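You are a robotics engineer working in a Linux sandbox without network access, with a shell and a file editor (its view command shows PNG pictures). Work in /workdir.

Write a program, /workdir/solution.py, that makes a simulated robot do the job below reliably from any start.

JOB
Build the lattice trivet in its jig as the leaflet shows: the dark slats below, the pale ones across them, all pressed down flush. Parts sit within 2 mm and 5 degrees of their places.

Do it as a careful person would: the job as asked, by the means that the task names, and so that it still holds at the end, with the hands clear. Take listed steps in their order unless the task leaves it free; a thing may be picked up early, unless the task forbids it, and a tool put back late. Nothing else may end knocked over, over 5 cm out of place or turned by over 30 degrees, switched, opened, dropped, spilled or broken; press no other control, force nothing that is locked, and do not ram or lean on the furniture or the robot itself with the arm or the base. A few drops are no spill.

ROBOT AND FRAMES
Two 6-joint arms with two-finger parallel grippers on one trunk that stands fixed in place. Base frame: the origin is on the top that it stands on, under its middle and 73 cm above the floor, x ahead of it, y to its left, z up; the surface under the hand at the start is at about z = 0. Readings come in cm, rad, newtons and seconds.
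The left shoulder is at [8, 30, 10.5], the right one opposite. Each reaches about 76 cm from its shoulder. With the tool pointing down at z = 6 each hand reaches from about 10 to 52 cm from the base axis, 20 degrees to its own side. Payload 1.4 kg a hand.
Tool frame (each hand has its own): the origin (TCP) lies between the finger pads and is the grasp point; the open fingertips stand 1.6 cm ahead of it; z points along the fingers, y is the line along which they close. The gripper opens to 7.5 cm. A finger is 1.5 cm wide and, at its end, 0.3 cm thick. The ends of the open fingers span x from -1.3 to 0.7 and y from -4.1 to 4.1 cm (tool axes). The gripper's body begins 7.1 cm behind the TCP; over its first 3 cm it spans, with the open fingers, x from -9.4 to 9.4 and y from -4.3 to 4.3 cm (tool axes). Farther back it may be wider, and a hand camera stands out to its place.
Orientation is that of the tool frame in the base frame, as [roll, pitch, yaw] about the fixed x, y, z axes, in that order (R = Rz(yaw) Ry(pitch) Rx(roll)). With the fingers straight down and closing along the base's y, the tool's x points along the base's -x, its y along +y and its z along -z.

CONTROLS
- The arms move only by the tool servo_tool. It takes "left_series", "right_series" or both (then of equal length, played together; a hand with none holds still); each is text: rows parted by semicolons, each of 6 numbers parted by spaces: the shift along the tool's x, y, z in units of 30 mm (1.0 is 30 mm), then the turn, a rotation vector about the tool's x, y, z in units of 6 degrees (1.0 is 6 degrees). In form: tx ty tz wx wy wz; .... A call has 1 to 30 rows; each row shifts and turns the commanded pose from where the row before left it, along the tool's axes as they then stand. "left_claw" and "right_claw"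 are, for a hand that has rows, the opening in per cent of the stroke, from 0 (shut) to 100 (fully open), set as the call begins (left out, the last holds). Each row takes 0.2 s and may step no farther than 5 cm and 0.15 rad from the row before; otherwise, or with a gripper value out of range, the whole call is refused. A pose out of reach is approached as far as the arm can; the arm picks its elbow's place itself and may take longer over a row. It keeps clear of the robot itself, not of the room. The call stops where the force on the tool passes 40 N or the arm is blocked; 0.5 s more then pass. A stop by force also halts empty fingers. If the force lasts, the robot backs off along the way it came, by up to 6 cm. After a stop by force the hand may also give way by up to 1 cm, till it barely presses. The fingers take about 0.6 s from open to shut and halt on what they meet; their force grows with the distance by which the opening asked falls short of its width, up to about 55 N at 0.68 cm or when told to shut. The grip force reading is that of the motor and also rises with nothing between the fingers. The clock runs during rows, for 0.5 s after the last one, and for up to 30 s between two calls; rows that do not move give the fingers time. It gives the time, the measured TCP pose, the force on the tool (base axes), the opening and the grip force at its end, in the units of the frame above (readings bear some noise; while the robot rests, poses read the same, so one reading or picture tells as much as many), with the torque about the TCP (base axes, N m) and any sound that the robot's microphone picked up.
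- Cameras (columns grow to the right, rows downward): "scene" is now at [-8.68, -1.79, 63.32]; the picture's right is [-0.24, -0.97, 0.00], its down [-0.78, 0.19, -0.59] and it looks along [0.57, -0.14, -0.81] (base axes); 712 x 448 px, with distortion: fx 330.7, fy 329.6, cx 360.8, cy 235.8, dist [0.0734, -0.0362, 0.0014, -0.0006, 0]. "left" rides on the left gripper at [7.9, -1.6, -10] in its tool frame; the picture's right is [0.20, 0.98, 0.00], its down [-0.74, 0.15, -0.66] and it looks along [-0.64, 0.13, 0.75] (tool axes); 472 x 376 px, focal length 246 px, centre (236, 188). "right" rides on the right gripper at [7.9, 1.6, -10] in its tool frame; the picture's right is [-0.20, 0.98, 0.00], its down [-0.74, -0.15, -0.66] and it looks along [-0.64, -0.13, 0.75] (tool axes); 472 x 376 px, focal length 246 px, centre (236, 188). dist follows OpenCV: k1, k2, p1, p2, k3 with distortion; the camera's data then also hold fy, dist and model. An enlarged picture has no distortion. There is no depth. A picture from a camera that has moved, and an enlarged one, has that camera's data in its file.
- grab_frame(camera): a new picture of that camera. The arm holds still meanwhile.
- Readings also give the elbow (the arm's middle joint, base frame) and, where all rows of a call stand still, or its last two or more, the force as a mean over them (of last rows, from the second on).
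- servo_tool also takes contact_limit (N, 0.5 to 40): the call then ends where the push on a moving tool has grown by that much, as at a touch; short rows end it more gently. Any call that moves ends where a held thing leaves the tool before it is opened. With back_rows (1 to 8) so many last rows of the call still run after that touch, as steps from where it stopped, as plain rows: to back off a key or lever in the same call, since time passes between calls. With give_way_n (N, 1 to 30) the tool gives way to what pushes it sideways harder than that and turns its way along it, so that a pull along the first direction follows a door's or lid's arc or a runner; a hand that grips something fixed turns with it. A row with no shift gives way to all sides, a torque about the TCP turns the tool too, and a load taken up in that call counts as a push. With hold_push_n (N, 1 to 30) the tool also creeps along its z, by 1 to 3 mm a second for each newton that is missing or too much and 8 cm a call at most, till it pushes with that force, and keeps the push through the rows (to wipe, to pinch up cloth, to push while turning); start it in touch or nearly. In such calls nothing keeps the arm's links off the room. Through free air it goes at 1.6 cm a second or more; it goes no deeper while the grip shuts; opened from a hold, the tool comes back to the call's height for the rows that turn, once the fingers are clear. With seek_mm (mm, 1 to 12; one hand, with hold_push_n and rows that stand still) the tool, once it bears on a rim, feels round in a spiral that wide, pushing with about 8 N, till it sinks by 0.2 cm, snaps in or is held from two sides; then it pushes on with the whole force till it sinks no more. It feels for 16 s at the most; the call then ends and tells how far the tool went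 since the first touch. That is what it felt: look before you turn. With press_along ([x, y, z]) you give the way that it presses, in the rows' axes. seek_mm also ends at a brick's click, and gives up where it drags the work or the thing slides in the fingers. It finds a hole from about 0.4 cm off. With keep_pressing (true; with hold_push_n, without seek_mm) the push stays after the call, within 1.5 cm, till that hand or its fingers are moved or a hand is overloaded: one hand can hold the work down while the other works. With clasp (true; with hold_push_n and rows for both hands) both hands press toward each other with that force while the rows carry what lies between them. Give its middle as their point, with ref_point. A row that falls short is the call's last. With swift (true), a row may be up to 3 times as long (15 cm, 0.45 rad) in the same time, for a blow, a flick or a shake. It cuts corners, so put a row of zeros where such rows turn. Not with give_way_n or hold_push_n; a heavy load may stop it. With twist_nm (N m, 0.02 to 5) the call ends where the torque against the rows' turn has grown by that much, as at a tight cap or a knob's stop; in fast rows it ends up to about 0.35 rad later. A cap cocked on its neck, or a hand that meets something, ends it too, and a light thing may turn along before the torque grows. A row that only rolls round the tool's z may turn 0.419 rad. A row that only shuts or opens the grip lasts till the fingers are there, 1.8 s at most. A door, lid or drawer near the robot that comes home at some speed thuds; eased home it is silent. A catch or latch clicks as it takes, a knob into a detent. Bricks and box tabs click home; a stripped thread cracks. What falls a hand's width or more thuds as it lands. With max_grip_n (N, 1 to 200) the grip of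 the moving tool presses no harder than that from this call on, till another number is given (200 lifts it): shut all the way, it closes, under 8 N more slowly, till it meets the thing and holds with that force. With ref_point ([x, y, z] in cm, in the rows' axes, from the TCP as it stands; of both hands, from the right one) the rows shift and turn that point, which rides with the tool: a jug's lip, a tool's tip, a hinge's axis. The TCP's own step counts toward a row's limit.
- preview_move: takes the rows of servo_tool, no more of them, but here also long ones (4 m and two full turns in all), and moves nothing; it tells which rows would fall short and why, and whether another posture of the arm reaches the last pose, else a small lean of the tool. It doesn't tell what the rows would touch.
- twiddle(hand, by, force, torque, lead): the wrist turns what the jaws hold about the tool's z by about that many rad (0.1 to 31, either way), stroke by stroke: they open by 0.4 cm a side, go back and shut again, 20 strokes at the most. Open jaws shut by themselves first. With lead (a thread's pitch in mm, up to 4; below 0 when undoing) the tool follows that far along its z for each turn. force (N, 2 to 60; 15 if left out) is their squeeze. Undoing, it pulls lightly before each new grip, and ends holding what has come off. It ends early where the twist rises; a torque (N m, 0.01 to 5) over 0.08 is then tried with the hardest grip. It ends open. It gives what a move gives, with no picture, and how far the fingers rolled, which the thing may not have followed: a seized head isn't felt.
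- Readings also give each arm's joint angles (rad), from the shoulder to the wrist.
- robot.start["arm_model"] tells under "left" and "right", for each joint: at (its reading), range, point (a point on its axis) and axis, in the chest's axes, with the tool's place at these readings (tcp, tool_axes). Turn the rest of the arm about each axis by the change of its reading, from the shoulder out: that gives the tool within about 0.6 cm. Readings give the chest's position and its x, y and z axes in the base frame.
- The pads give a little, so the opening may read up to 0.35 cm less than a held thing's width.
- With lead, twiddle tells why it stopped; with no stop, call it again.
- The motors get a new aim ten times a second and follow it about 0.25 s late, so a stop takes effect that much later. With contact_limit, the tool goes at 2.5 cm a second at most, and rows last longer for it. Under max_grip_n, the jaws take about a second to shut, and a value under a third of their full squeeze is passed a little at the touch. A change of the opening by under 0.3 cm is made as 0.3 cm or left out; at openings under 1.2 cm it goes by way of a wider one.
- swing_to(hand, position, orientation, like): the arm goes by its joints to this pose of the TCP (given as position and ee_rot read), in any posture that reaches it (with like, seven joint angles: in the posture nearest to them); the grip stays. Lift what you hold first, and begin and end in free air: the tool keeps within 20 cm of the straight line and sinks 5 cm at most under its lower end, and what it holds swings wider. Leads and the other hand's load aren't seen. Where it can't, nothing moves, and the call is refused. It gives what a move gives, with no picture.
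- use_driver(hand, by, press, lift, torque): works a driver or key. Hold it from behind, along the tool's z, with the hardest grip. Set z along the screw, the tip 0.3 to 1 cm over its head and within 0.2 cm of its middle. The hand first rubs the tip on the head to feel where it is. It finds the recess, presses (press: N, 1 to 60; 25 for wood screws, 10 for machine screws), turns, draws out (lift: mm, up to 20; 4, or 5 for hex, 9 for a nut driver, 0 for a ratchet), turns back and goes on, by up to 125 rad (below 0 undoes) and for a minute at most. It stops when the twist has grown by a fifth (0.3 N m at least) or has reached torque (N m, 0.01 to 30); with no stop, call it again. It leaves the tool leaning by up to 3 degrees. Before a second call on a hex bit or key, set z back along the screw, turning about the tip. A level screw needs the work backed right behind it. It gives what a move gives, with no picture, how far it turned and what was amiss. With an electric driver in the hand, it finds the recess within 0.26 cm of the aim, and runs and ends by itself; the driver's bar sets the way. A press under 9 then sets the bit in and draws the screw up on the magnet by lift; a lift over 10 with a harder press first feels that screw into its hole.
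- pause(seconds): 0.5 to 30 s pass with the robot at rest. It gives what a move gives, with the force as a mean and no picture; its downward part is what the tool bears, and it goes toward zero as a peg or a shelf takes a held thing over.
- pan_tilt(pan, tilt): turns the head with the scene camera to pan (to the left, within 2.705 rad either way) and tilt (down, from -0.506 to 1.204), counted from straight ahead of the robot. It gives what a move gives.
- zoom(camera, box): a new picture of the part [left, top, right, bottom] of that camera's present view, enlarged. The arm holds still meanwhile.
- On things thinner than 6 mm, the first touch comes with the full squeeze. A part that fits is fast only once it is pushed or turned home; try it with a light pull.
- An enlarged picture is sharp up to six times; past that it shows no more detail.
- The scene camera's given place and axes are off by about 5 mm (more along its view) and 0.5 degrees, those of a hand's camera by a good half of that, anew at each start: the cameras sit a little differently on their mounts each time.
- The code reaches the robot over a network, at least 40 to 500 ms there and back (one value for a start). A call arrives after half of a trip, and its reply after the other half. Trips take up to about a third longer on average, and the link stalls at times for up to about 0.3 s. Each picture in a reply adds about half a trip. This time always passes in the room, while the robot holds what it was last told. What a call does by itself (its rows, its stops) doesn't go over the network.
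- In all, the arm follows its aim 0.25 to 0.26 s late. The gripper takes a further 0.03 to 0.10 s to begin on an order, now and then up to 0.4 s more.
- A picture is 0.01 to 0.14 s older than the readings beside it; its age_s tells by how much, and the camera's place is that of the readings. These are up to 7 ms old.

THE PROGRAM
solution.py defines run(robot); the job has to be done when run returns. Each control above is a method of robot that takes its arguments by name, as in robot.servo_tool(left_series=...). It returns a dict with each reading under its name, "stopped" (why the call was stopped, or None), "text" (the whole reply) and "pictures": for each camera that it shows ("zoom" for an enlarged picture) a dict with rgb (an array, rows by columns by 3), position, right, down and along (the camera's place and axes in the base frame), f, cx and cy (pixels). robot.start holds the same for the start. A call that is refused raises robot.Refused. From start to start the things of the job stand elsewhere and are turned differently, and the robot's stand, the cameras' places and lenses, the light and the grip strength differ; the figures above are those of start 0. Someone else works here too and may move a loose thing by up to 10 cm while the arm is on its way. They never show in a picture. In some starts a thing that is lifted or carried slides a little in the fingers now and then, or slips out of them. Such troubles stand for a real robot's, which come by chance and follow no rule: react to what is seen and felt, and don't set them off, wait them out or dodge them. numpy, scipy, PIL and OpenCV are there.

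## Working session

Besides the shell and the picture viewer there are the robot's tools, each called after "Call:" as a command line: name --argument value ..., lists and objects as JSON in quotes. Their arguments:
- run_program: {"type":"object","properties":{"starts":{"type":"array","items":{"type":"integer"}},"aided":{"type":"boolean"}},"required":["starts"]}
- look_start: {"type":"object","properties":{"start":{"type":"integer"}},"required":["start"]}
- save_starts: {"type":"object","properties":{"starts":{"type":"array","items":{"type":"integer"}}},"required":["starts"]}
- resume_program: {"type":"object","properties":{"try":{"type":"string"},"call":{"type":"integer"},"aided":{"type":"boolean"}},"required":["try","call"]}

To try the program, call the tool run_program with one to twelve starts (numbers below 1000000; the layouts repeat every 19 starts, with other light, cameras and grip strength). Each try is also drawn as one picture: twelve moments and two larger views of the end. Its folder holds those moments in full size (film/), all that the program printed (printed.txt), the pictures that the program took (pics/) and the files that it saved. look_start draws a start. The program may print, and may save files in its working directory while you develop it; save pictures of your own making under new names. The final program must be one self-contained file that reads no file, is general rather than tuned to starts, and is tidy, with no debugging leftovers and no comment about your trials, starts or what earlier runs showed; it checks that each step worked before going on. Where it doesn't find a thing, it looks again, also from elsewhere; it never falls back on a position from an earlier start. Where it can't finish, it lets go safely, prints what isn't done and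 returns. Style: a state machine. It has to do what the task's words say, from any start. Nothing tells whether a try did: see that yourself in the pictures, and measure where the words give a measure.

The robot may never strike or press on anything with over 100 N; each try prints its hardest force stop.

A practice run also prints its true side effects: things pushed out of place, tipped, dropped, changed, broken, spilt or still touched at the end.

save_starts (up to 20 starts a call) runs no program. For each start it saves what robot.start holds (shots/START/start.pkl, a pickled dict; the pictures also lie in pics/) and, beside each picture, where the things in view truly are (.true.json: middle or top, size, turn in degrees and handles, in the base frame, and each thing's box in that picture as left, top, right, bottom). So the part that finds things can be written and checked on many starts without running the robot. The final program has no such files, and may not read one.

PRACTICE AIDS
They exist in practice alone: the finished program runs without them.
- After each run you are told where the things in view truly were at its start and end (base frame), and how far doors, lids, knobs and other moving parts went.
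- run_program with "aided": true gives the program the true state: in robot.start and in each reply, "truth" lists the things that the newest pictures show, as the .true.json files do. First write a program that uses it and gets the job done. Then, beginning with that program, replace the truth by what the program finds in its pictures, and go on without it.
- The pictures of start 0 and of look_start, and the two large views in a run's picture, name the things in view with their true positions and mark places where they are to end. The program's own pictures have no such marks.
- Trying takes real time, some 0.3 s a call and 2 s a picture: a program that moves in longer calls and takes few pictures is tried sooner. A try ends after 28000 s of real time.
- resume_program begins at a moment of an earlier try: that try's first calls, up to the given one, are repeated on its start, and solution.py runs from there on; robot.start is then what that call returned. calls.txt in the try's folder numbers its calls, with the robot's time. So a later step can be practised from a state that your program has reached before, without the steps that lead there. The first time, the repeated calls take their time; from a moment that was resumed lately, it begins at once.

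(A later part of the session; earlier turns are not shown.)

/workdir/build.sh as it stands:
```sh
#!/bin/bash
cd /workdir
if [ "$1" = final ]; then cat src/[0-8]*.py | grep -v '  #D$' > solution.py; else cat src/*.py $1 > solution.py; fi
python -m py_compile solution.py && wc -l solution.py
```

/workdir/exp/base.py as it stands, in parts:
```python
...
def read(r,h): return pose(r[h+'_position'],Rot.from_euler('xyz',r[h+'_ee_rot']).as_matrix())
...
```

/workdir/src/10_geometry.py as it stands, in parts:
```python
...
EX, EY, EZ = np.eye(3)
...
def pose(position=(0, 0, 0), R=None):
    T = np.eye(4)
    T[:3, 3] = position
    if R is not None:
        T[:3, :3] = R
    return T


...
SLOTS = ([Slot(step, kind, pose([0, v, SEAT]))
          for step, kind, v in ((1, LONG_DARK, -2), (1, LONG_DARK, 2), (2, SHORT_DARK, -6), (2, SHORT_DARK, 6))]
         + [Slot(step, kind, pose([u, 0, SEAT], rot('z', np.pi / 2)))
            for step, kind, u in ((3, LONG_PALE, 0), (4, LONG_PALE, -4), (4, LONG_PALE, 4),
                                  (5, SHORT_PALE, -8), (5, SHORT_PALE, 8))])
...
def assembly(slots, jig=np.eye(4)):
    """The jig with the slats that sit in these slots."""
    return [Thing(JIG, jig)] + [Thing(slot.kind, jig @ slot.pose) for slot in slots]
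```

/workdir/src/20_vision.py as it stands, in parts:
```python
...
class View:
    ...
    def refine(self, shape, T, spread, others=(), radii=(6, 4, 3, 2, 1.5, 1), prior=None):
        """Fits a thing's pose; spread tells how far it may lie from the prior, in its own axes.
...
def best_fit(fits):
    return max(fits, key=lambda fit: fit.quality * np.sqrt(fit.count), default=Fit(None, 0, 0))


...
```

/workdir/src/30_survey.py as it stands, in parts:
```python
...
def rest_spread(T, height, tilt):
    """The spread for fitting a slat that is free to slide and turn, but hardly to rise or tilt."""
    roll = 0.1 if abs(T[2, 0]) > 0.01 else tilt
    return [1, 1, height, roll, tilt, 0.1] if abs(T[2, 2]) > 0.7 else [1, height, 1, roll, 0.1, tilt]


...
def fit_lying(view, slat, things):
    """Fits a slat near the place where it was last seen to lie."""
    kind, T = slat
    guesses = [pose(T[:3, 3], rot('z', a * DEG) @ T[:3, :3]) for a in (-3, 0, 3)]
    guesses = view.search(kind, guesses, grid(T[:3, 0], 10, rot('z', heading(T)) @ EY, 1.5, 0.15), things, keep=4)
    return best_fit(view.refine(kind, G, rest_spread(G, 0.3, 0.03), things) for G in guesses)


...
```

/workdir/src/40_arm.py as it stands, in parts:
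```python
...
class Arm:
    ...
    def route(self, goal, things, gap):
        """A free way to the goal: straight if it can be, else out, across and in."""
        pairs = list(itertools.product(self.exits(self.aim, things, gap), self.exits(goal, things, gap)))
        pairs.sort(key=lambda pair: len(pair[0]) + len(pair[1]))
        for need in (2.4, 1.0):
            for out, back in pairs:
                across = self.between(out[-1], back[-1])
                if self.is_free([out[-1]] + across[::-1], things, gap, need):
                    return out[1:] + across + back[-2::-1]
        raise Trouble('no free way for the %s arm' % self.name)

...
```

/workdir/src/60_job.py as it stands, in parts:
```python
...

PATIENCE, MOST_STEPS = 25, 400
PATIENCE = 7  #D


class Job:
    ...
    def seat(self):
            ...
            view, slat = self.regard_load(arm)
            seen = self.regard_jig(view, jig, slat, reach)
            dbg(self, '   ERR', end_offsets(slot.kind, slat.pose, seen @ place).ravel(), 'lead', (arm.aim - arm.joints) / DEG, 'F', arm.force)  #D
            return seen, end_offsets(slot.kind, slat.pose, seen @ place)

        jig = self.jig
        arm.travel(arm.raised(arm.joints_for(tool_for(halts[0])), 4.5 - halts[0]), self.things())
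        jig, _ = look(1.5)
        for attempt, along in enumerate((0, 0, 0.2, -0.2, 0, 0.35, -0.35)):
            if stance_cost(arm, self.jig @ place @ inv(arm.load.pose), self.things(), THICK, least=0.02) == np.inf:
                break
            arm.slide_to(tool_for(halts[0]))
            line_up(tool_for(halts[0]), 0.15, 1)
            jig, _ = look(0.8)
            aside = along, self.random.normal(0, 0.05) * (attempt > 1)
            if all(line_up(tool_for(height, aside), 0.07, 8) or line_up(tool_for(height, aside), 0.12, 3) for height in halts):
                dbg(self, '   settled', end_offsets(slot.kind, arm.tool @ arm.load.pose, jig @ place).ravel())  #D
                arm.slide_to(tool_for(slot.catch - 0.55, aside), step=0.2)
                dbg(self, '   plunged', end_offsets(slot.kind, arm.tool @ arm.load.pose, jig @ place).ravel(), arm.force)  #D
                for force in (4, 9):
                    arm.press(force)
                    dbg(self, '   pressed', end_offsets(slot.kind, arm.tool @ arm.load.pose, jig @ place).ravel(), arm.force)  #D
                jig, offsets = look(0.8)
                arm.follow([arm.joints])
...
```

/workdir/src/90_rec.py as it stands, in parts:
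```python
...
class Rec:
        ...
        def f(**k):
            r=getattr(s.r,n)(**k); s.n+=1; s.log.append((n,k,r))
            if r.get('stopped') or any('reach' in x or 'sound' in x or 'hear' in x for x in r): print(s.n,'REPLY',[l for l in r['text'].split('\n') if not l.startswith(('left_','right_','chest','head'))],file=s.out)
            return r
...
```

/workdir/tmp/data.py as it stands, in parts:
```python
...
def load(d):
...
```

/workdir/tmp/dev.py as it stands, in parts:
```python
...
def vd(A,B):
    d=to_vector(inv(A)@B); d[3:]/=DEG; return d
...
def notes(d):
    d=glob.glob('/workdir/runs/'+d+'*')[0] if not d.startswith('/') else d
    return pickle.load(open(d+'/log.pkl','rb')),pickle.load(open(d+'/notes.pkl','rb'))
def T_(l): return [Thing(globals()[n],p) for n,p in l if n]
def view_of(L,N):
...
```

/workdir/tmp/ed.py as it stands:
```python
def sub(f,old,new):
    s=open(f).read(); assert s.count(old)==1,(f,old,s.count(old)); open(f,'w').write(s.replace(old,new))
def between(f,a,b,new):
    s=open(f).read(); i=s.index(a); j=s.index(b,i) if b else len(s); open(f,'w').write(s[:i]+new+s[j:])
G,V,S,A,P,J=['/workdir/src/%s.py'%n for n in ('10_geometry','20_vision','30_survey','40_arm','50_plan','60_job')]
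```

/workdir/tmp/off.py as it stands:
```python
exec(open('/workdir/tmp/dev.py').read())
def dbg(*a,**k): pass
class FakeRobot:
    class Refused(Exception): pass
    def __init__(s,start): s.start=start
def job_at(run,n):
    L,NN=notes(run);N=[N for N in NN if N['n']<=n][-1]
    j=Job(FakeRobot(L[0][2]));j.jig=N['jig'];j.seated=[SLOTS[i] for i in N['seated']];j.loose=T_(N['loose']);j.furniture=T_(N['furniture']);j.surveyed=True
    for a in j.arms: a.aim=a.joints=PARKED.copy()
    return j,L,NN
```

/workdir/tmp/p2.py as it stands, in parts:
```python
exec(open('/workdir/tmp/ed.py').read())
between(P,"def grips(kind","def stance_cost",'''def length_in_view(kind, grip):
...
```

View /workdir/tmp/a.png

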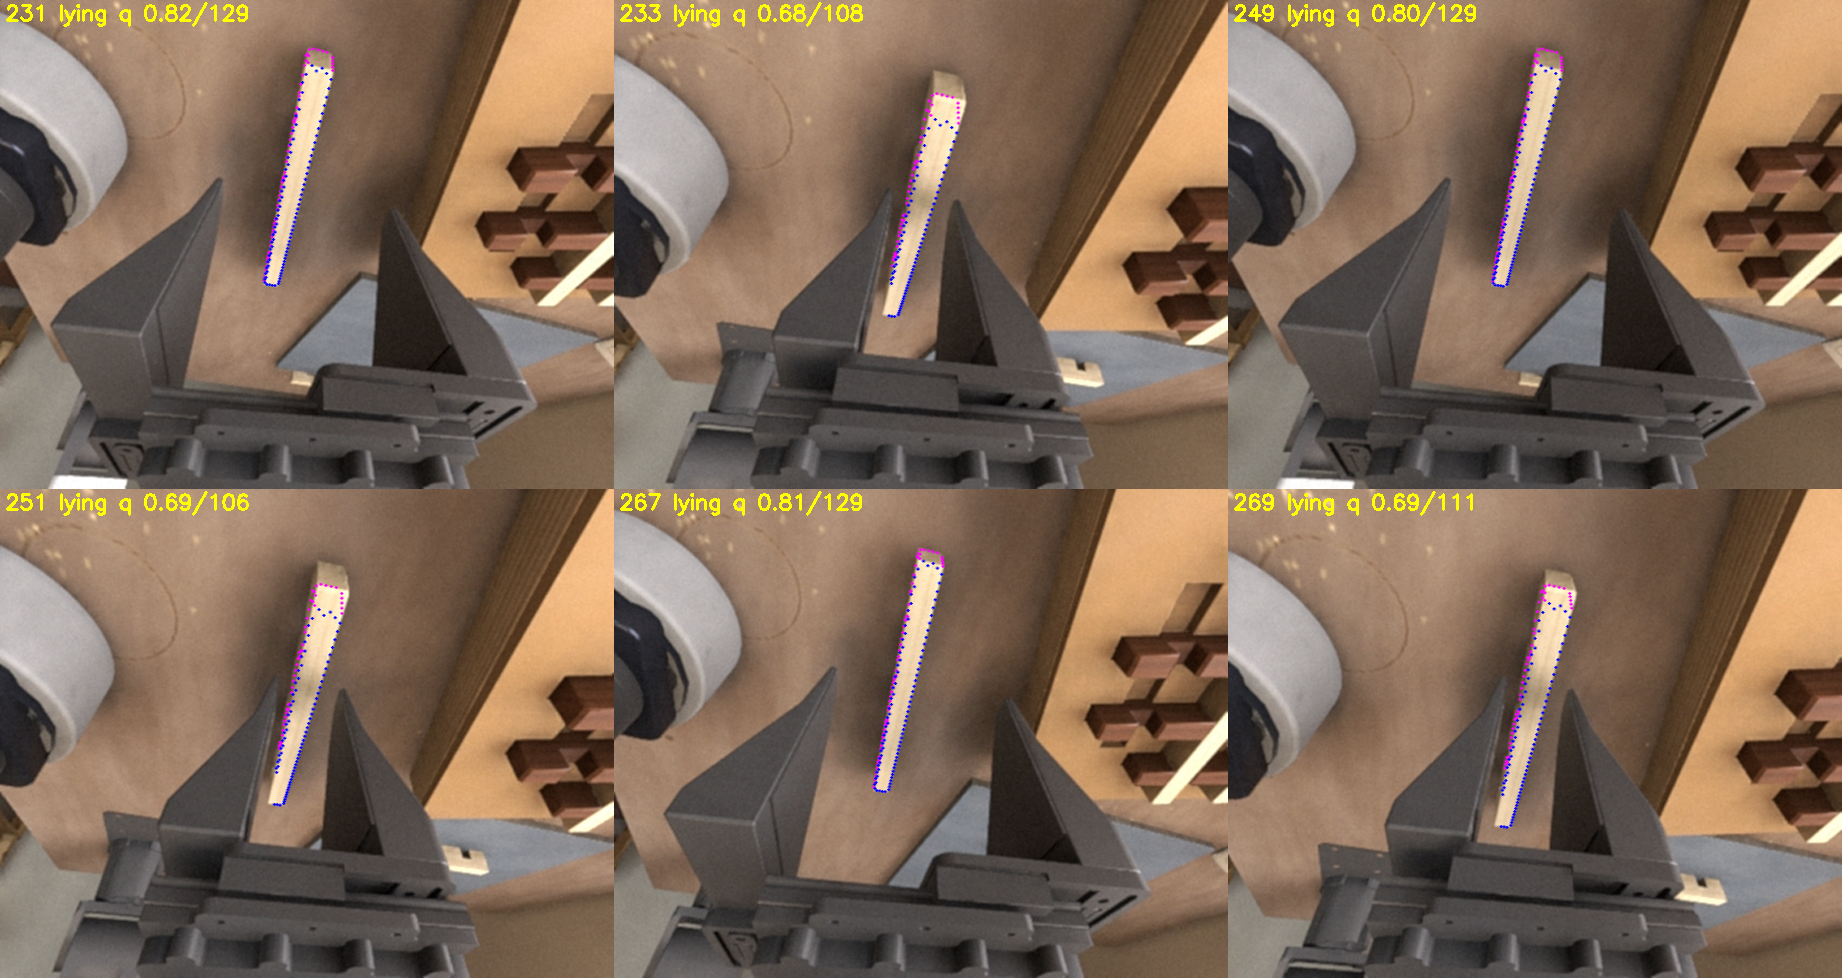

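```bash
cd /workdir && cat > tmp/p3.py <<'E'
exec(open('/workdir/tmp/ed.py').read())
sub(S,'''    return best_fit(view.refine(kind, G, rest_spread(G, 0.3, 0.03), things) for G in guesses)
''','''    guesses += [G @ pose(EX * step) for G in [T] + guesses[:1] for step in (-0.8, 0, 0.8)]
    return best_fit(view.refine(kind, G, rest_spread(G, 0.3, 0.03), things) for G in guesses)
''')
sub(A,"for need in (2.4, 1.0):","for need in (2.4, 1.0, 0.4):")
sub(J,'''        for attempt, along in enumerate((0, 0, 0.2, -0.2, 0, 0.35, -0.35)):
''','''        for along, across in SEATING_AIMS:
''')
sub(J,'''            aside = along, self.random.normal(0, 0.05) * (attempt > 1)
''','''            aside = along * np.sign(arm.load.pose[0, 0]), across
''')
sub(J,"PATIENCE, MOST_STEPS = 25, 400\n","""PATIENCE, MOST_STEPS = 25, 400
# Where one attempt after another aims a slat: along it toward the hand camera, and across it.
SEATING_AIMS = ((0.06, 0), (0.18, 0), (-0.12, 0), (0.06, 0.13), (0.06, -0.13), (0.35, 0), (-0.3, 0))
""")
E
python tmp/p3.py && ./build.sh && cat > tmp/t21.py <<'E'
exec(open('/workdir/tmp/off.py').read())
L,NN=notes('020_start45')
for i,N in enumerate(NN):
    if N['n'] in (233,251,269):
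        v=view_of(L,N);s=T_(NN[i-1]['things'])[0];th=assembly([SLOTS[k] for k in N['seated']],N['jig'])+T_(N['furniture'])
        t0=time.time();f=fit_lying(v,s,th);print(N['tag'],f.quality,f.count,vd(s.pose,f.pose),time.time()-t0)
E
python tmp/t21.py
```

```text
1773 solution.py
lying q 0.68/108 0.6760038405765444 108.5 [-0.9  -0.09 -0.19 -1.03 -1.32  0.43] 0.287822961807251
lying q 0.69/106 0.6940410133712112 106.5 [-0.94 -0.05 -0.24 -1.1  -1.36  0.3 ] 0.274644136428833
lying q 0.69/111 0.690430875150589 111.5 [-0.6  -0.08 -0.18 -1.14 -0.99  0.19] 0.2630758285522461
```

Call:
run_program --starts '[42,51,52,53,54,55,56,69]' --aided true

```text
start 42: the program ran to its end; ended at 524 s after 322 calls; force stops 0; side effects: none; picture: runs/021_start42/film.png
truly, at the start (base frame, cm): trivet jig middle [38.0, 4.1, 2.0], turned -90.0 degrees; long walnut slat middle [36.7, 36.3, 2.0], turned -2.0 degrees; long walnut slat middle [47.1, 26.7, 2.0], turned -4.0 degrees; short walnut slat middle [32.3, 26.8, 2.0], turned -104.0 degrees; short walnut slat middle [47.7, 30.6, 2.0], turned 2.0 degrees; long maple slat middle [38.3, -16.8, 2.0], turned 6.0 degrees; long maple slat middle [38.1, -27.7, 2.0], turned -1.0 degrees; long maple slat middle [37.2, -32.4, 2.0], turned -2.0 degrees; short maple slat middle [38.0, -23.1, 2.0], turned -3.0 degrees; short maple slat middle [32.9, -39.2, 2.0], turned -151.0 degrees; dark slat board middle [38.6, 33.3, 0.5], turned -90.0 degrees; pale slat board middle [38.1, -27.7, 0.5], turned -92.0 degrees; orange featherboard middle [38.4, 61.0, 0.7], turned 1.0 degrees; trivet leaflet middle [66.0, 1.2, 13.3], turned -92.0 degrees; new featherboard middle [38.4, 70.5, 0.7], turned -4.0 degrees
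truly, at the end (base frame, cm): trivet jig middle [38.0, 4.1, 2.0], turned -90.0 degrees; long walnut slat middle [36.0, 4.1, 4.5], turned -90.0 degrees; long walnut slat middle [40.0, 4.0, 4.5], turned -90.0 degrees; short walnut slat middle [32.0, 4.1, 4.5], turned -90.0 degrees; short walnut slat middle [44.0, 4.1, 4.5], turned -90.0 degrees; long maple slat middle [38.0, 8.1, 4.5], turned 0.0 degrees; long maple slat middle [37.9, 0.1, 4.5], turned 0.0 degrees; long maple slat middle [37.9, 4.1, 4.5], turned 0.0 degrees; short maple slat middle [38.0, 12.1, 4.5], turned -1.0 degrees; short maple slat middle [37.9, -4.0, 4.5], turned 180.0 degrees; orange featherboard middle [38.4, 61.0, 0.7], turned 1.0 degrees; new featherboard middle [38.4, 70.5, 0.7], turned -4.0 degrees
The trivet is built.

start 51: the program ran to its end; ended at 730 s after 434 calls; force stops 0; side effects: none; picture: runs/021_start51/film.png
truly, at the start (base frame, cm): trivet jig middle [35.3, 7.2, 2.0], turned -84.0 degrees; long walnut slat middle [36.2, 47.0, 2.0], turned -170.0 degrees; long walnut slat middle [37.6, 33.3, 2.0], turned 177.0 degrees; short walnut slat middle [36.3, 37.3, 2.0], turned 4.0 degrees; short walnut slat middle [39.4, 25.3, 0.6], turned -180.0 degrees; long maple slat middle [38.3, -14.4, 2.0], turned 2.0 degrees; long maple slat middle [38.1, -20.7, 2.0], turned -20.0 degrees; long maple slat middle [32.5, -31.0, 2.0], turned 1.0 degrees; short maple slat middle [48.1, -9.5, 0.6], turned -177.0 degrees; short maple slat middle [44.4, -34.6, 2.0], turned -8.0 degrees; pale slat board middle [37.6, -24.0, 0.5], turned -90.0 degrees; dark slat board middle [36.2, 40.3, 0.5], turned -88.0 degrees; trivet leaflet middle [67.0, 5.6, 13.3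], turned -87.0 degrees; orange featherboard middle [38.4, 66.0, 0.7], turned 1.0 degrees
truly, at the end (base frame, cm): trivet jig middle [35.3, 7.2, 2.0], turned -84.0 degrees; long walnut slat middle [37.3, 7.4, 4.5], turned 96.0 degrees; long walnut slat middle [33.3, 6.9, 4.5], turned 96.0 degrees; short walnut slat middle [29.3, 6.5, 4.5], turned -84.0 degrees; short walnut slat middle [41.2, 7.8, 4.5], turned -84.0 degrees; long maple slat middle [35.7, 3.2, 4.5], turned 6.0 degrees; long maple slat middle [35.3, 7.2, 4.5], turned 6.0 degrees; long maple slat middle [34.9, 11.1, 4.5], turned -174.0 degrees; short maple slat middle [34.4, 15.1, 4.5], turned 6.0 degrees; short maple slat middle [36.2, -0.8, 4.5], turned 6.0 degrees; orange featherboard middle [38.4, 66.0, 0.7], turned 1.0 degrees; new featherboard middle [38.4, 75.5, 0.7], turned -4.0 degrees; dark slat board middle [36.2, 40.3, 0.5], turned -88.0 degrees
Setback: the short dark slat is not where it was.
Setback: the right arm was stopped (stopped in row 7 (right hand): the held thing left the tool; the commanded pose is now the measured one).
The trivet is built.

start 52: the program ran to its end; ended at 471 s after 286 calls; force stops 0; side effects: none; picture: runs/021_start52/film.png
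truly, at the start (base frame, cm): trivet jig middle [40.0, -3.0, 2.0], turned -90.0 degrees; long walnut slat middle [36.8, 30.6, 2.0], turned -1.0 degrees; long walnut slat middle [38.1, 18.9, 2.0], turned 1.0 degrees; short walnut slat middle [38.9, 24.7, 2.0], turned 3.0 degrees; short walnut slat middle [33.1, 38.2, 2.0], turned -137.0 degrees; long maple slat middle [34.8, -19.8, 1.7], turned -177.0 degrees; long maple slat middle [36.0, -34.2, 2.0], turned -10.0 degrees; long maple slat middle [34.5, -42.5, 2.0], turned 172.0 degrees; short maple slat middle [48.4, -25.0, 2.0], turned 27.0 degrees; short maple slat middle [32.5, -45.5, 2.0], turned -14.0 degrees; dark slat board middle [38.9, 27.7, 0.5], turned -89.0 degrees; pale slat board middle [36.0, -34.2, 0.5], turned -101.0 degrees; orange featherboard middle [38.4, 56.0, 0.7], turned 1.0 degrees; trivet leaflet middle [67.3, -3.9, 13.3], turned -90.0 degrees; new featherboard middle [38.4, 65.5, 0.7], turned -4.0 degrees
truly, at the end (base frame, cm): trivet jig middle [40.0, -3.0, 2.0], turned -90.0 degrees; long walnut slat middle [38.0, -3.0, 4.5], turned -90.0 degrees; long walnut slat middle [42.0, -3.1, 4.5], turned -90.0 degrees; short walnut slat middle [46.0, -3.0, 4.5], turned -90.0 degrees; short walnut slat middle [34.0, -3.1, 4.5], turned 90.0 degrees; long maple slat middle [39.9, -7.0, 4.5], turned -180.0 degrees; long maple slat middle [39.9, -3.0, 4.5], turned 0.0 degrees; long maple slat middle [39.9, 0.9, 4.5], turned -180.0 degrees; short maple slat middle [39.9, 4.9, 4.5], turned 0.0 degrees; short maple slat middle [39.9, -11.1, 4.5], turned 0.0 degrees; orange featherboard middle [38.4, 56.0, 0.7], turned 1.0 degrees; new featherboard middle [38.4, 65.5, 0.7], turned -4.0 degrees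; pale slat board middle [36.0, -34.2, 0.5], turned -101.0 degrees
The trivet is built.

start 53: the program ran to its end; ended at 812 s after 383 calls; force stops 0; side effects: none; picture: runs/021_start53/film.png
truly, at the start (base frame, cm): trivet jig middle [37.6, 10.8, 2.0], turned -5.0 degrees; long walnut slat middle [36.4, 50.8, 1.9], turned 146.0 degrees; long walnut slat middle [30.7, 26.4, 2.0], turned 9.0 degrees; short walnut slat middle [28.8, 36.6, 2.0], turned 176.0 degrees; short walnut slat middle [43.7, 34.0, 2.0], turned -8.0 degrees; long maple slat middle [39.0, -9.9, 1.8], turned -150.0 degrees; long maple slat middle [34.5, -23.5, 2.0], turned 1.0 degrees; long maple slat middle [33.7, -28.3, 2.0], turned 0.0 degrees; short maple slat middle [32.9, -18.7, 2.0], turned -1.0 degrees; short maple slat middle [38.1, -36.6, 1.9], turned 82.0 degrees; dark slat board middle [35.1, 37.5, 0.5], turned -88.0 degrees; pale slat board middle [34.5, -23.5, 0.5], turned -90.0 degrees; trivet leaflet middle [62.7, 8.1, 13.3], turned -90.0 degrees; orange featherboard middle [33.4, 66.0, 0.7], turned 1.0 degrees
truly, at the end (base frame, cm): trivet jig middle [37.6, 10.8, 2.0], turned -5.0 degrees; long walnut slat middle [37.4, 8.8, 4.5], turned 175.0 degrees; long walnut slat middle [37.7, 12.8, 4.5], turned -5.0 degrees; short walnut slat middle [38.1, 16.8, 4.5], turned 175.0 degrees; short walnut slat middle [37.0, 4.8, 4.5], turned -5.0 degrees; long maple slat middle [37.6, 10.8, 4.5], turned 85.0 degrees; long maple slat middle [41.6, 10.5, 4.5], turned 85.0 degrees; long maple slat middle [33.6, 11.1, 4.5], turned 85.0 degrees; short maple slat middle [29.6, 11.5, 4.5], turned 85.0 degrees; short maple slat middle [45.5, 10.1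, 4.5], turned -95.0 degrees; orange featherboard middle [33.4, 66.0, 0.7], turned 1.0 degrees; new featherboard middle [33.4, 75.5, 0.7], turned -4.0 degrees; dark slat board middle [35.1, 37.5, 0.5], turned -88.0 degrees
Setback: the fingers did not close on the long pale slat as they should.
Setback: the long pale slat is not where it was.
The trivet is built.

start 54: the program ran to its end; ended at 677 s after 342 calls; force stops 0; side effects: none; picture: runs/021_start54/film.png
truly, at the start (base frame, cm): trivet jig middle [31.6, -5.8, 2.0], turned -15.0 degrees; long walnut slat middle [44.1, 21.9, 2.0], turned 176.0 degrees; long walnut slat middle [33.9, 13.5, 0.6], turned 172.0 degrees; short walnut slat middle [46.6, 35.8, 2.0], turned -27.0 degrees; short walnut slat middle [44.9, 29.1, 2.0], turned 177.0 degrees; long maple slat middle [39.1, -24.2, 2.0], turned 1.0 degrees; long maple slat middle [33.7, -33.9, 2.0], turned -178.0 degrees; long maple slat middle [37.1, -38.5, 2.0], turned -1.0 degrees; short maple slat middle [39.8, -29.3, 2.0], turned 17.0 degrees; short maple slat middle [44.6, -43.5, 2.0], turned -157.0 degrees; dark slat board middle [38.5, 28.9, 0.5], turned -89.0 degrees; pale slat board middle [38.1, -33.8, 0.5], turned -91.0 degrees; orange featherboard middle [38.4, 56.0, 0.7], turned 1.0 degrees; trivet leaflet middle [66.6, -11.0, 13.3], turned -93.0 degrees; new featherboard middle [38.4, 65.5, 0.7], turned -4.0 degrees
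truly, at the end (base frame, cm): trivet jig middle [31.6, -5.8, 2.0], turned -15.0 degrees; long walnut slat middle [32.1, -3.9, 4.5], turned 165.0 degrees; long walnut slat middle [31.0, -7.7, 4.5], turned -15.0 degrees; short walnut slat middle [30.0, -11.6, 4.5], turned -15.0 degrees; short walnut slat middle [33.1, 0.0, 4.5], turned 165.0 degrees; long maple slat middle [35.4, -6.8, 4.5], turned 75.0 degrees; long maple slat middle [31.6, -5.8, 4.5], turned -105.0 degrees; long maple slat middle [27.7, -4.8, 4.5], turned 75.0 degrees; short maple slat middle [23.8, -3.7, 4.5], turned 75.0 degrees; short maple slat middle [39.3, -7.8, 4.5], turned -105.0 degrees; orange featherboard middle [38.4, 56.0, 0.7], turned 1.0 degrees; new featherboard middle [38.4, 65.5, 0.7], turned -4.0 degrees
Setback: the long pale slat is not where it was.
The trivet is built.

start 55: the program ran to its end; ended at 584 s after 342 calls; force stops 0; side effects: none; picture: runs/021_start55/film.png
truly, at the start (base frame, cm): trivet jig middle [40.0, 12.0, 2.0], turned -90.0 degrees; long walnut slat middle [48.0, 55.1, 2.0], turned -123.0 degrees; long walnut slat middle [44.8, 32.7, 2.0], turned -3.0 degrees; short walnut slat middle [37.7, 41.7, 2.0], turned 178.0 degrees; long maple slat middle [34.3, -5.1, 0.6], turned 176.0 degrees; long maple slat middle [47.2, -18.4, 2.0], turned 1.0 degrees; long maple slat middle [39.6, -24.7, 2.0], turned 3.0 degrees; short maple slat middle [38.3, -15.2, 2.0], turned 2.0 degrees; short maple slat middle [41.4, -27.5, 2.0], turned 180.0 degrees; pale slat board middle [40.1, -19.9, 0.5], turned -87.0 degrees; dark slat board middle [39.5, 42.5, 0.5], turned -90.0 degrees; trivet leaflet middle [68.0, 10.2, 13.3],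 turned -90.0 degrees; orange featherboard middle [38.4, 71.0, 0.7], turned 1.0 degrees
truly, at the end (base frame, cm): trivet jig middle [40.0, 12.0, 2.0], turned -90.0 degrees; long walnut slat middle [42.0, 12.0, 4.5], turned 90.0 degrees; long walnut slat middle [38.0, 12.0, 4.5], turned -90.0 degrees; short walnut slat middle [34.0, 12.1, 4.5], turned 90.0 degrees; short walnut slat middle [46.0, 12.0, 4.5], turned 90.0 degrees; long maple slat middle [39.9, 16.0, 4.5], turned 0.0 degrees; long maple slat middle [40.0, 12.0, 4.5], turned 0.0 degrees; long maple slat middle [39.9, 8.0, 4.5], turned 0.0 degrees; short maple slat middle [39.9, 20.1, 4.5], turned 180.0 degrees; short maple slat middle [39.9, 4.0, 4.5], turned 180.0 degrees; orange featherboard middle [38.4, 71.0, 0.7], turned 1.0 degrees; new featherboard middle [38.4, 80.5, 0.7], turned -4.0 degrees
The trivet is built.

start 56: the program ran to its end; ended at 708 s after 410 calls; force stops 0; side effects: none; picture: runs/021_start56/film.png
truly, at the start (base frame, cm): trivet jig middle [31.1, 12.2, 2.0], turned -116.0 degrees; long walnut slat middle [27.5, 45.5, 2.0], turned -2.0 degrees; long walnut slat middle [28.5, 33.8, 2.0], turned 0.0 degrees; short walnut slat middle [36.7, 39.2, 2.0], turned 165.0 degrees; short walnut slat middle [33.5, 54.7, 2.0], turned -171.0 degrees; long maple slat middle [30.3, -8.9, 2.0], turned 2.0 degrees; long maple slat middle [25.4, -13.3, 2.0], turned -172.0 degrees; long maple slat middle [22.2, -22.9, 2.0], turned 174.0 degrees; short maple slat middle [38.7, -22.7, 2.0], turned 18.0 degrees; short maple slat middle [27.1, -28.1, 2.0], turned -2.0 degrees; pale slat board middle [29.5, -18.5, 0.5], turned -90.0 degrees; dark slat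 board middle [29.5, 42.5, 0.5], turned -90.0 degrees; trivet leaflet middle [57.5, 12.0, 13.3], turned -90.0 degrees; orange featherboard middle [28.4, 71.0, 0.7], turned 1.0 degrees
truly, at the end (base frame, cm): trivet jig middle [31.1, 12.2, 2.0], turned -116.0 degrees; long walnut slat middle [32.9, 11.3, 4.5], turned -116.0 degrees; long walnut slat middle [29.3, 13.1, 4.5], turned -116.0 degrees; short walnut slat middle [25.7, 14.8, 4.5], turned 64.0 degrees; short walnut slat middle [36.4, 9.5, 4.5], turned 64.0 degrees; long maple slat middle [31.0, 12.2, 4.5], turned -26.0 degrees; long maple slat middle [29.3, 8.6, 4.5], turned 154.0 degrees; long maple slat middle [32.8, 15.8, 4.5], turned -26.0 degrees; short maple slat middle [34.6, 19.3, 4.5], turned -26.0 degrees; short maple slat middle [27.5, 5.0, 4.5], turned -26.0 degrees; orange featherboard middle [28.4, 71.0, 0.7], turned 1.0 degrees; dark slat board middle [29.5, 42.5, 0.5], turned -90.0 degrees
The trivet is built.

start 69: the program ran to its end; ended at 722 s after 358 calls; force stops 0; side effects: none; picture: runs/021_start69/film.png
truly, at the start (base frame, cm): trivet jig middle [38.1, -0.8, 2.0], turned 180.0 degrees; long walnut slat middle [36.7, 33.2, 2.0], turned -9.0 degrees; long walnut slat middle [36.3, 21.4, 2.0], turned -7.0 degrees; short walnut slat middle [38.0, 27.0, 2.0], turned -5.0 degrees; short walnut slat middle [37.3, 40.2, 2.0], turned -170.0 degrees; long maple slat middle [36.3, -19.7, 2.0], turned 0.0 degrees; long maple slat middle [34.0, -41.2, 2.0], turned 3.0 degrees; long maple slat middle [34.1, -34.0, 2.0], turned -2.0 degrees; short maple slat middle [33.7, -24.4, 2.0], turned -3.0 degrees; short maple slat middle [37.7, -28.4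, 2.0], turned 2.0 degrees; dark slat board middle [38.4, 29.9, 0.5], turned -97.0 degrees; pale slat board middle [35.1, -29.2, 0.5], turned -92.0 degrees; orange featherboard middle [38.4, 61.0, 0.7], turned 1.0 degrees; trivet leaflet middle [66.8, 2.9, 13.3], turned -91.0 degrees; new featherboard middle [38.4, 70.5, 0.7], turned -4.0 degrees
truly, at the end (base frame, cm): trivet jig middle [38.1, -0.8, 2.0], turned 180.0 degrees; long walnut slat middle [38.1, 1.2, 4.5], turned 0.0 degrees; long walnut slat middle [38.1, -2.8, 4.5], turned 0.0 degrees; short walnut slat middle [38.1, 5.2, 4.5], turned 0.0 degrees; short walnut slat middle [38.1, -6.8, 4.5], turned 180.0 degrees; long maple slat middle [42.1, -0.8, 4.5], turned 90.0 degrees; long maple slat middle [34.1, -0.8, 4.5], turned 90.0 degrees; long maple slat middle [38.1, -0.8, 4.5], turned 90.0 degrees; short maple slat middle [30.1, -0.8, 4.5], turned 90.0 degrees; short maple slat middle [46.1, -0.9, 4.5], turned 90.0 degrees; orange featherboard middle [38.4, 61.0, 0.7], turned 1.0 degrees; new featherboard middle [38.4, 70.5, 0.7], turned -4.0 degrees
Setback: the short dark slat does not sit flush.
The trivet is built.
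```

```bash
cd /workdir && cat > tmp/ctx.sh <<'E'
#!/bin/bash
# lines before each TROUBLE
for d in /workdir/runs/$1*; do echo "== $(basename $d)"; grep -vE "^[0-9]+ (> |inspect|survey|calib|   )" $d/debug.txt | grep -B${2:-3} TROUBLE | sed -E 's/ +/ /g; s/\[ /[/g' | cut -c1-130; done
E
chmod +x tmp/ctx.sh; tmp/ctx.sh 021; cat > tmp/t21.py <<'E'
exec(open('/workdir/tmp/off.py').read())
L,NN=notes('020_start45')
for i,N in enumerate(NN):
    if N['n'] in (233,251,269):
        v=view_of(L,N);s=T_(NN[i-1]['things'])[0];th=assembly([SLOTS[k] for k in N['seated']],N['jig'])+T_(N['furniture'])
        for sp in (rest_spread(s.pose,.3,.03),[.15,.3,.1,.01,.005,.02]):
            f=v.refine(s.shape,s.pose,sp,th);print(N['tag'],'%.2f'%f.quality,f.count,vd(s.pose,f.pose))
E
python tmp/t21.py
```

```text
== 021_start42
== 021_start51
106 verify 0 q 0.70 [0.01 -0.03 0.03 0. 0.03 -0.14]
106 plan left short dark slat att 0 cost 1.2 grip [-2.49 0. 1.53] [0.05 0. -1. ] 2.7
108 lying q 0.01/109 [8.88 0.67 -0.01 0. 0.03 -0.58]
108 TROUBLE the short dark slat is not where it was
--
215 gap 1.1 held [-4.51 0.14 1.83]
217 held q 0.63/32 [-0.03 0.02 -0.01 0.03 -0.01 -0.15]
218 REPLY ['clock: 388.2', "right joints allow a turn about the tool's z of: [1.92, -2.443]", 'stopped in row 7 (right hand): the 
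219 TROUBLE the right arm was stopped (stopped in row 7 (right hand): the held thing left the tool; the commanded pose is now the 
== 021_start52
== 021_start53
161 lying q 0.62/55 [-0.12 -0.57 0.48 -7.66 1.34 0.07]
163 at grasp [1.23 -1.85 -0.14] [-0.13 -2.21 0.2 5.01 -0.62 -0.31]
164 gap 0.0 held [-4.03 2.37 1.97]
164 TROUBLE the fingers did not close on the long pale slat as they should
178 plan left long pale slat att 0 cost 2.9 grip [-4.35 0. 1.93] [0.05 0. -1. ] 2.7
181 lying q 0.81/129 [0.03 -0.15 0.04 6.4 -0.9 -0.3 ]
185 lying q 0.79/91 [0.81 0.47 -0.09 7.9 -0.43 -0.23]
185 TROUBLE the long pale slat is not where it was
== 021_start54
205 plan right long pale slat att 0 cost 1.6 grip [-4.5 0. 1.57] [0.17 0. -0.98] 2.7
207 lying q 0.70/129 [-0.08 -0.3 0.05 -0.49 -0.03 -0.21]
210 lying q 0.34/114 [-2.96 -1.84 0.05 -0.02 0.06 -0.37]
210 TROUBLE the long pale slat is not where it was
== 021_start55
== 021_start56
== 021_start69
169 jig q 0.63/394 [0.08 0.15 -0.02 0.21 0.07 0.04]
174 jig q 0.69/535 [0.06 -0.03 0.07 -0.06 -0.01 -0.1 ]
174 verify 2 q 0.66 [-0. -0.04 0.45 -0.01 0.01 0.64]
174 TROUBLE the short dark slat does not sit flush
lying q 0.68/108 0.66 110.5 [ 0.01 -0.03  0.04 -0.49  0.1   0.17]
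lying q 0.68/108 0.68 108.0 [ 0.   -0.03  0.03  0.04  0.04  0.17]
lying q 0.69/106 0.67 107.0 [-0.   -0.    0.01 -0.59  0.06  0.09]
lying q 0.69/106 0.69 105.0 [-0.01  0.01  0.01  0.01  0.    0.09]
lying q 0.69/111 0.67 110.5 [ 0.04 -0.03  0.04 -0.58  0.07  0.05]
lying q 0.69/111 0.70 108.0 [ 0.03 -0.02  0.02  0.02  0.05  0.04]
```

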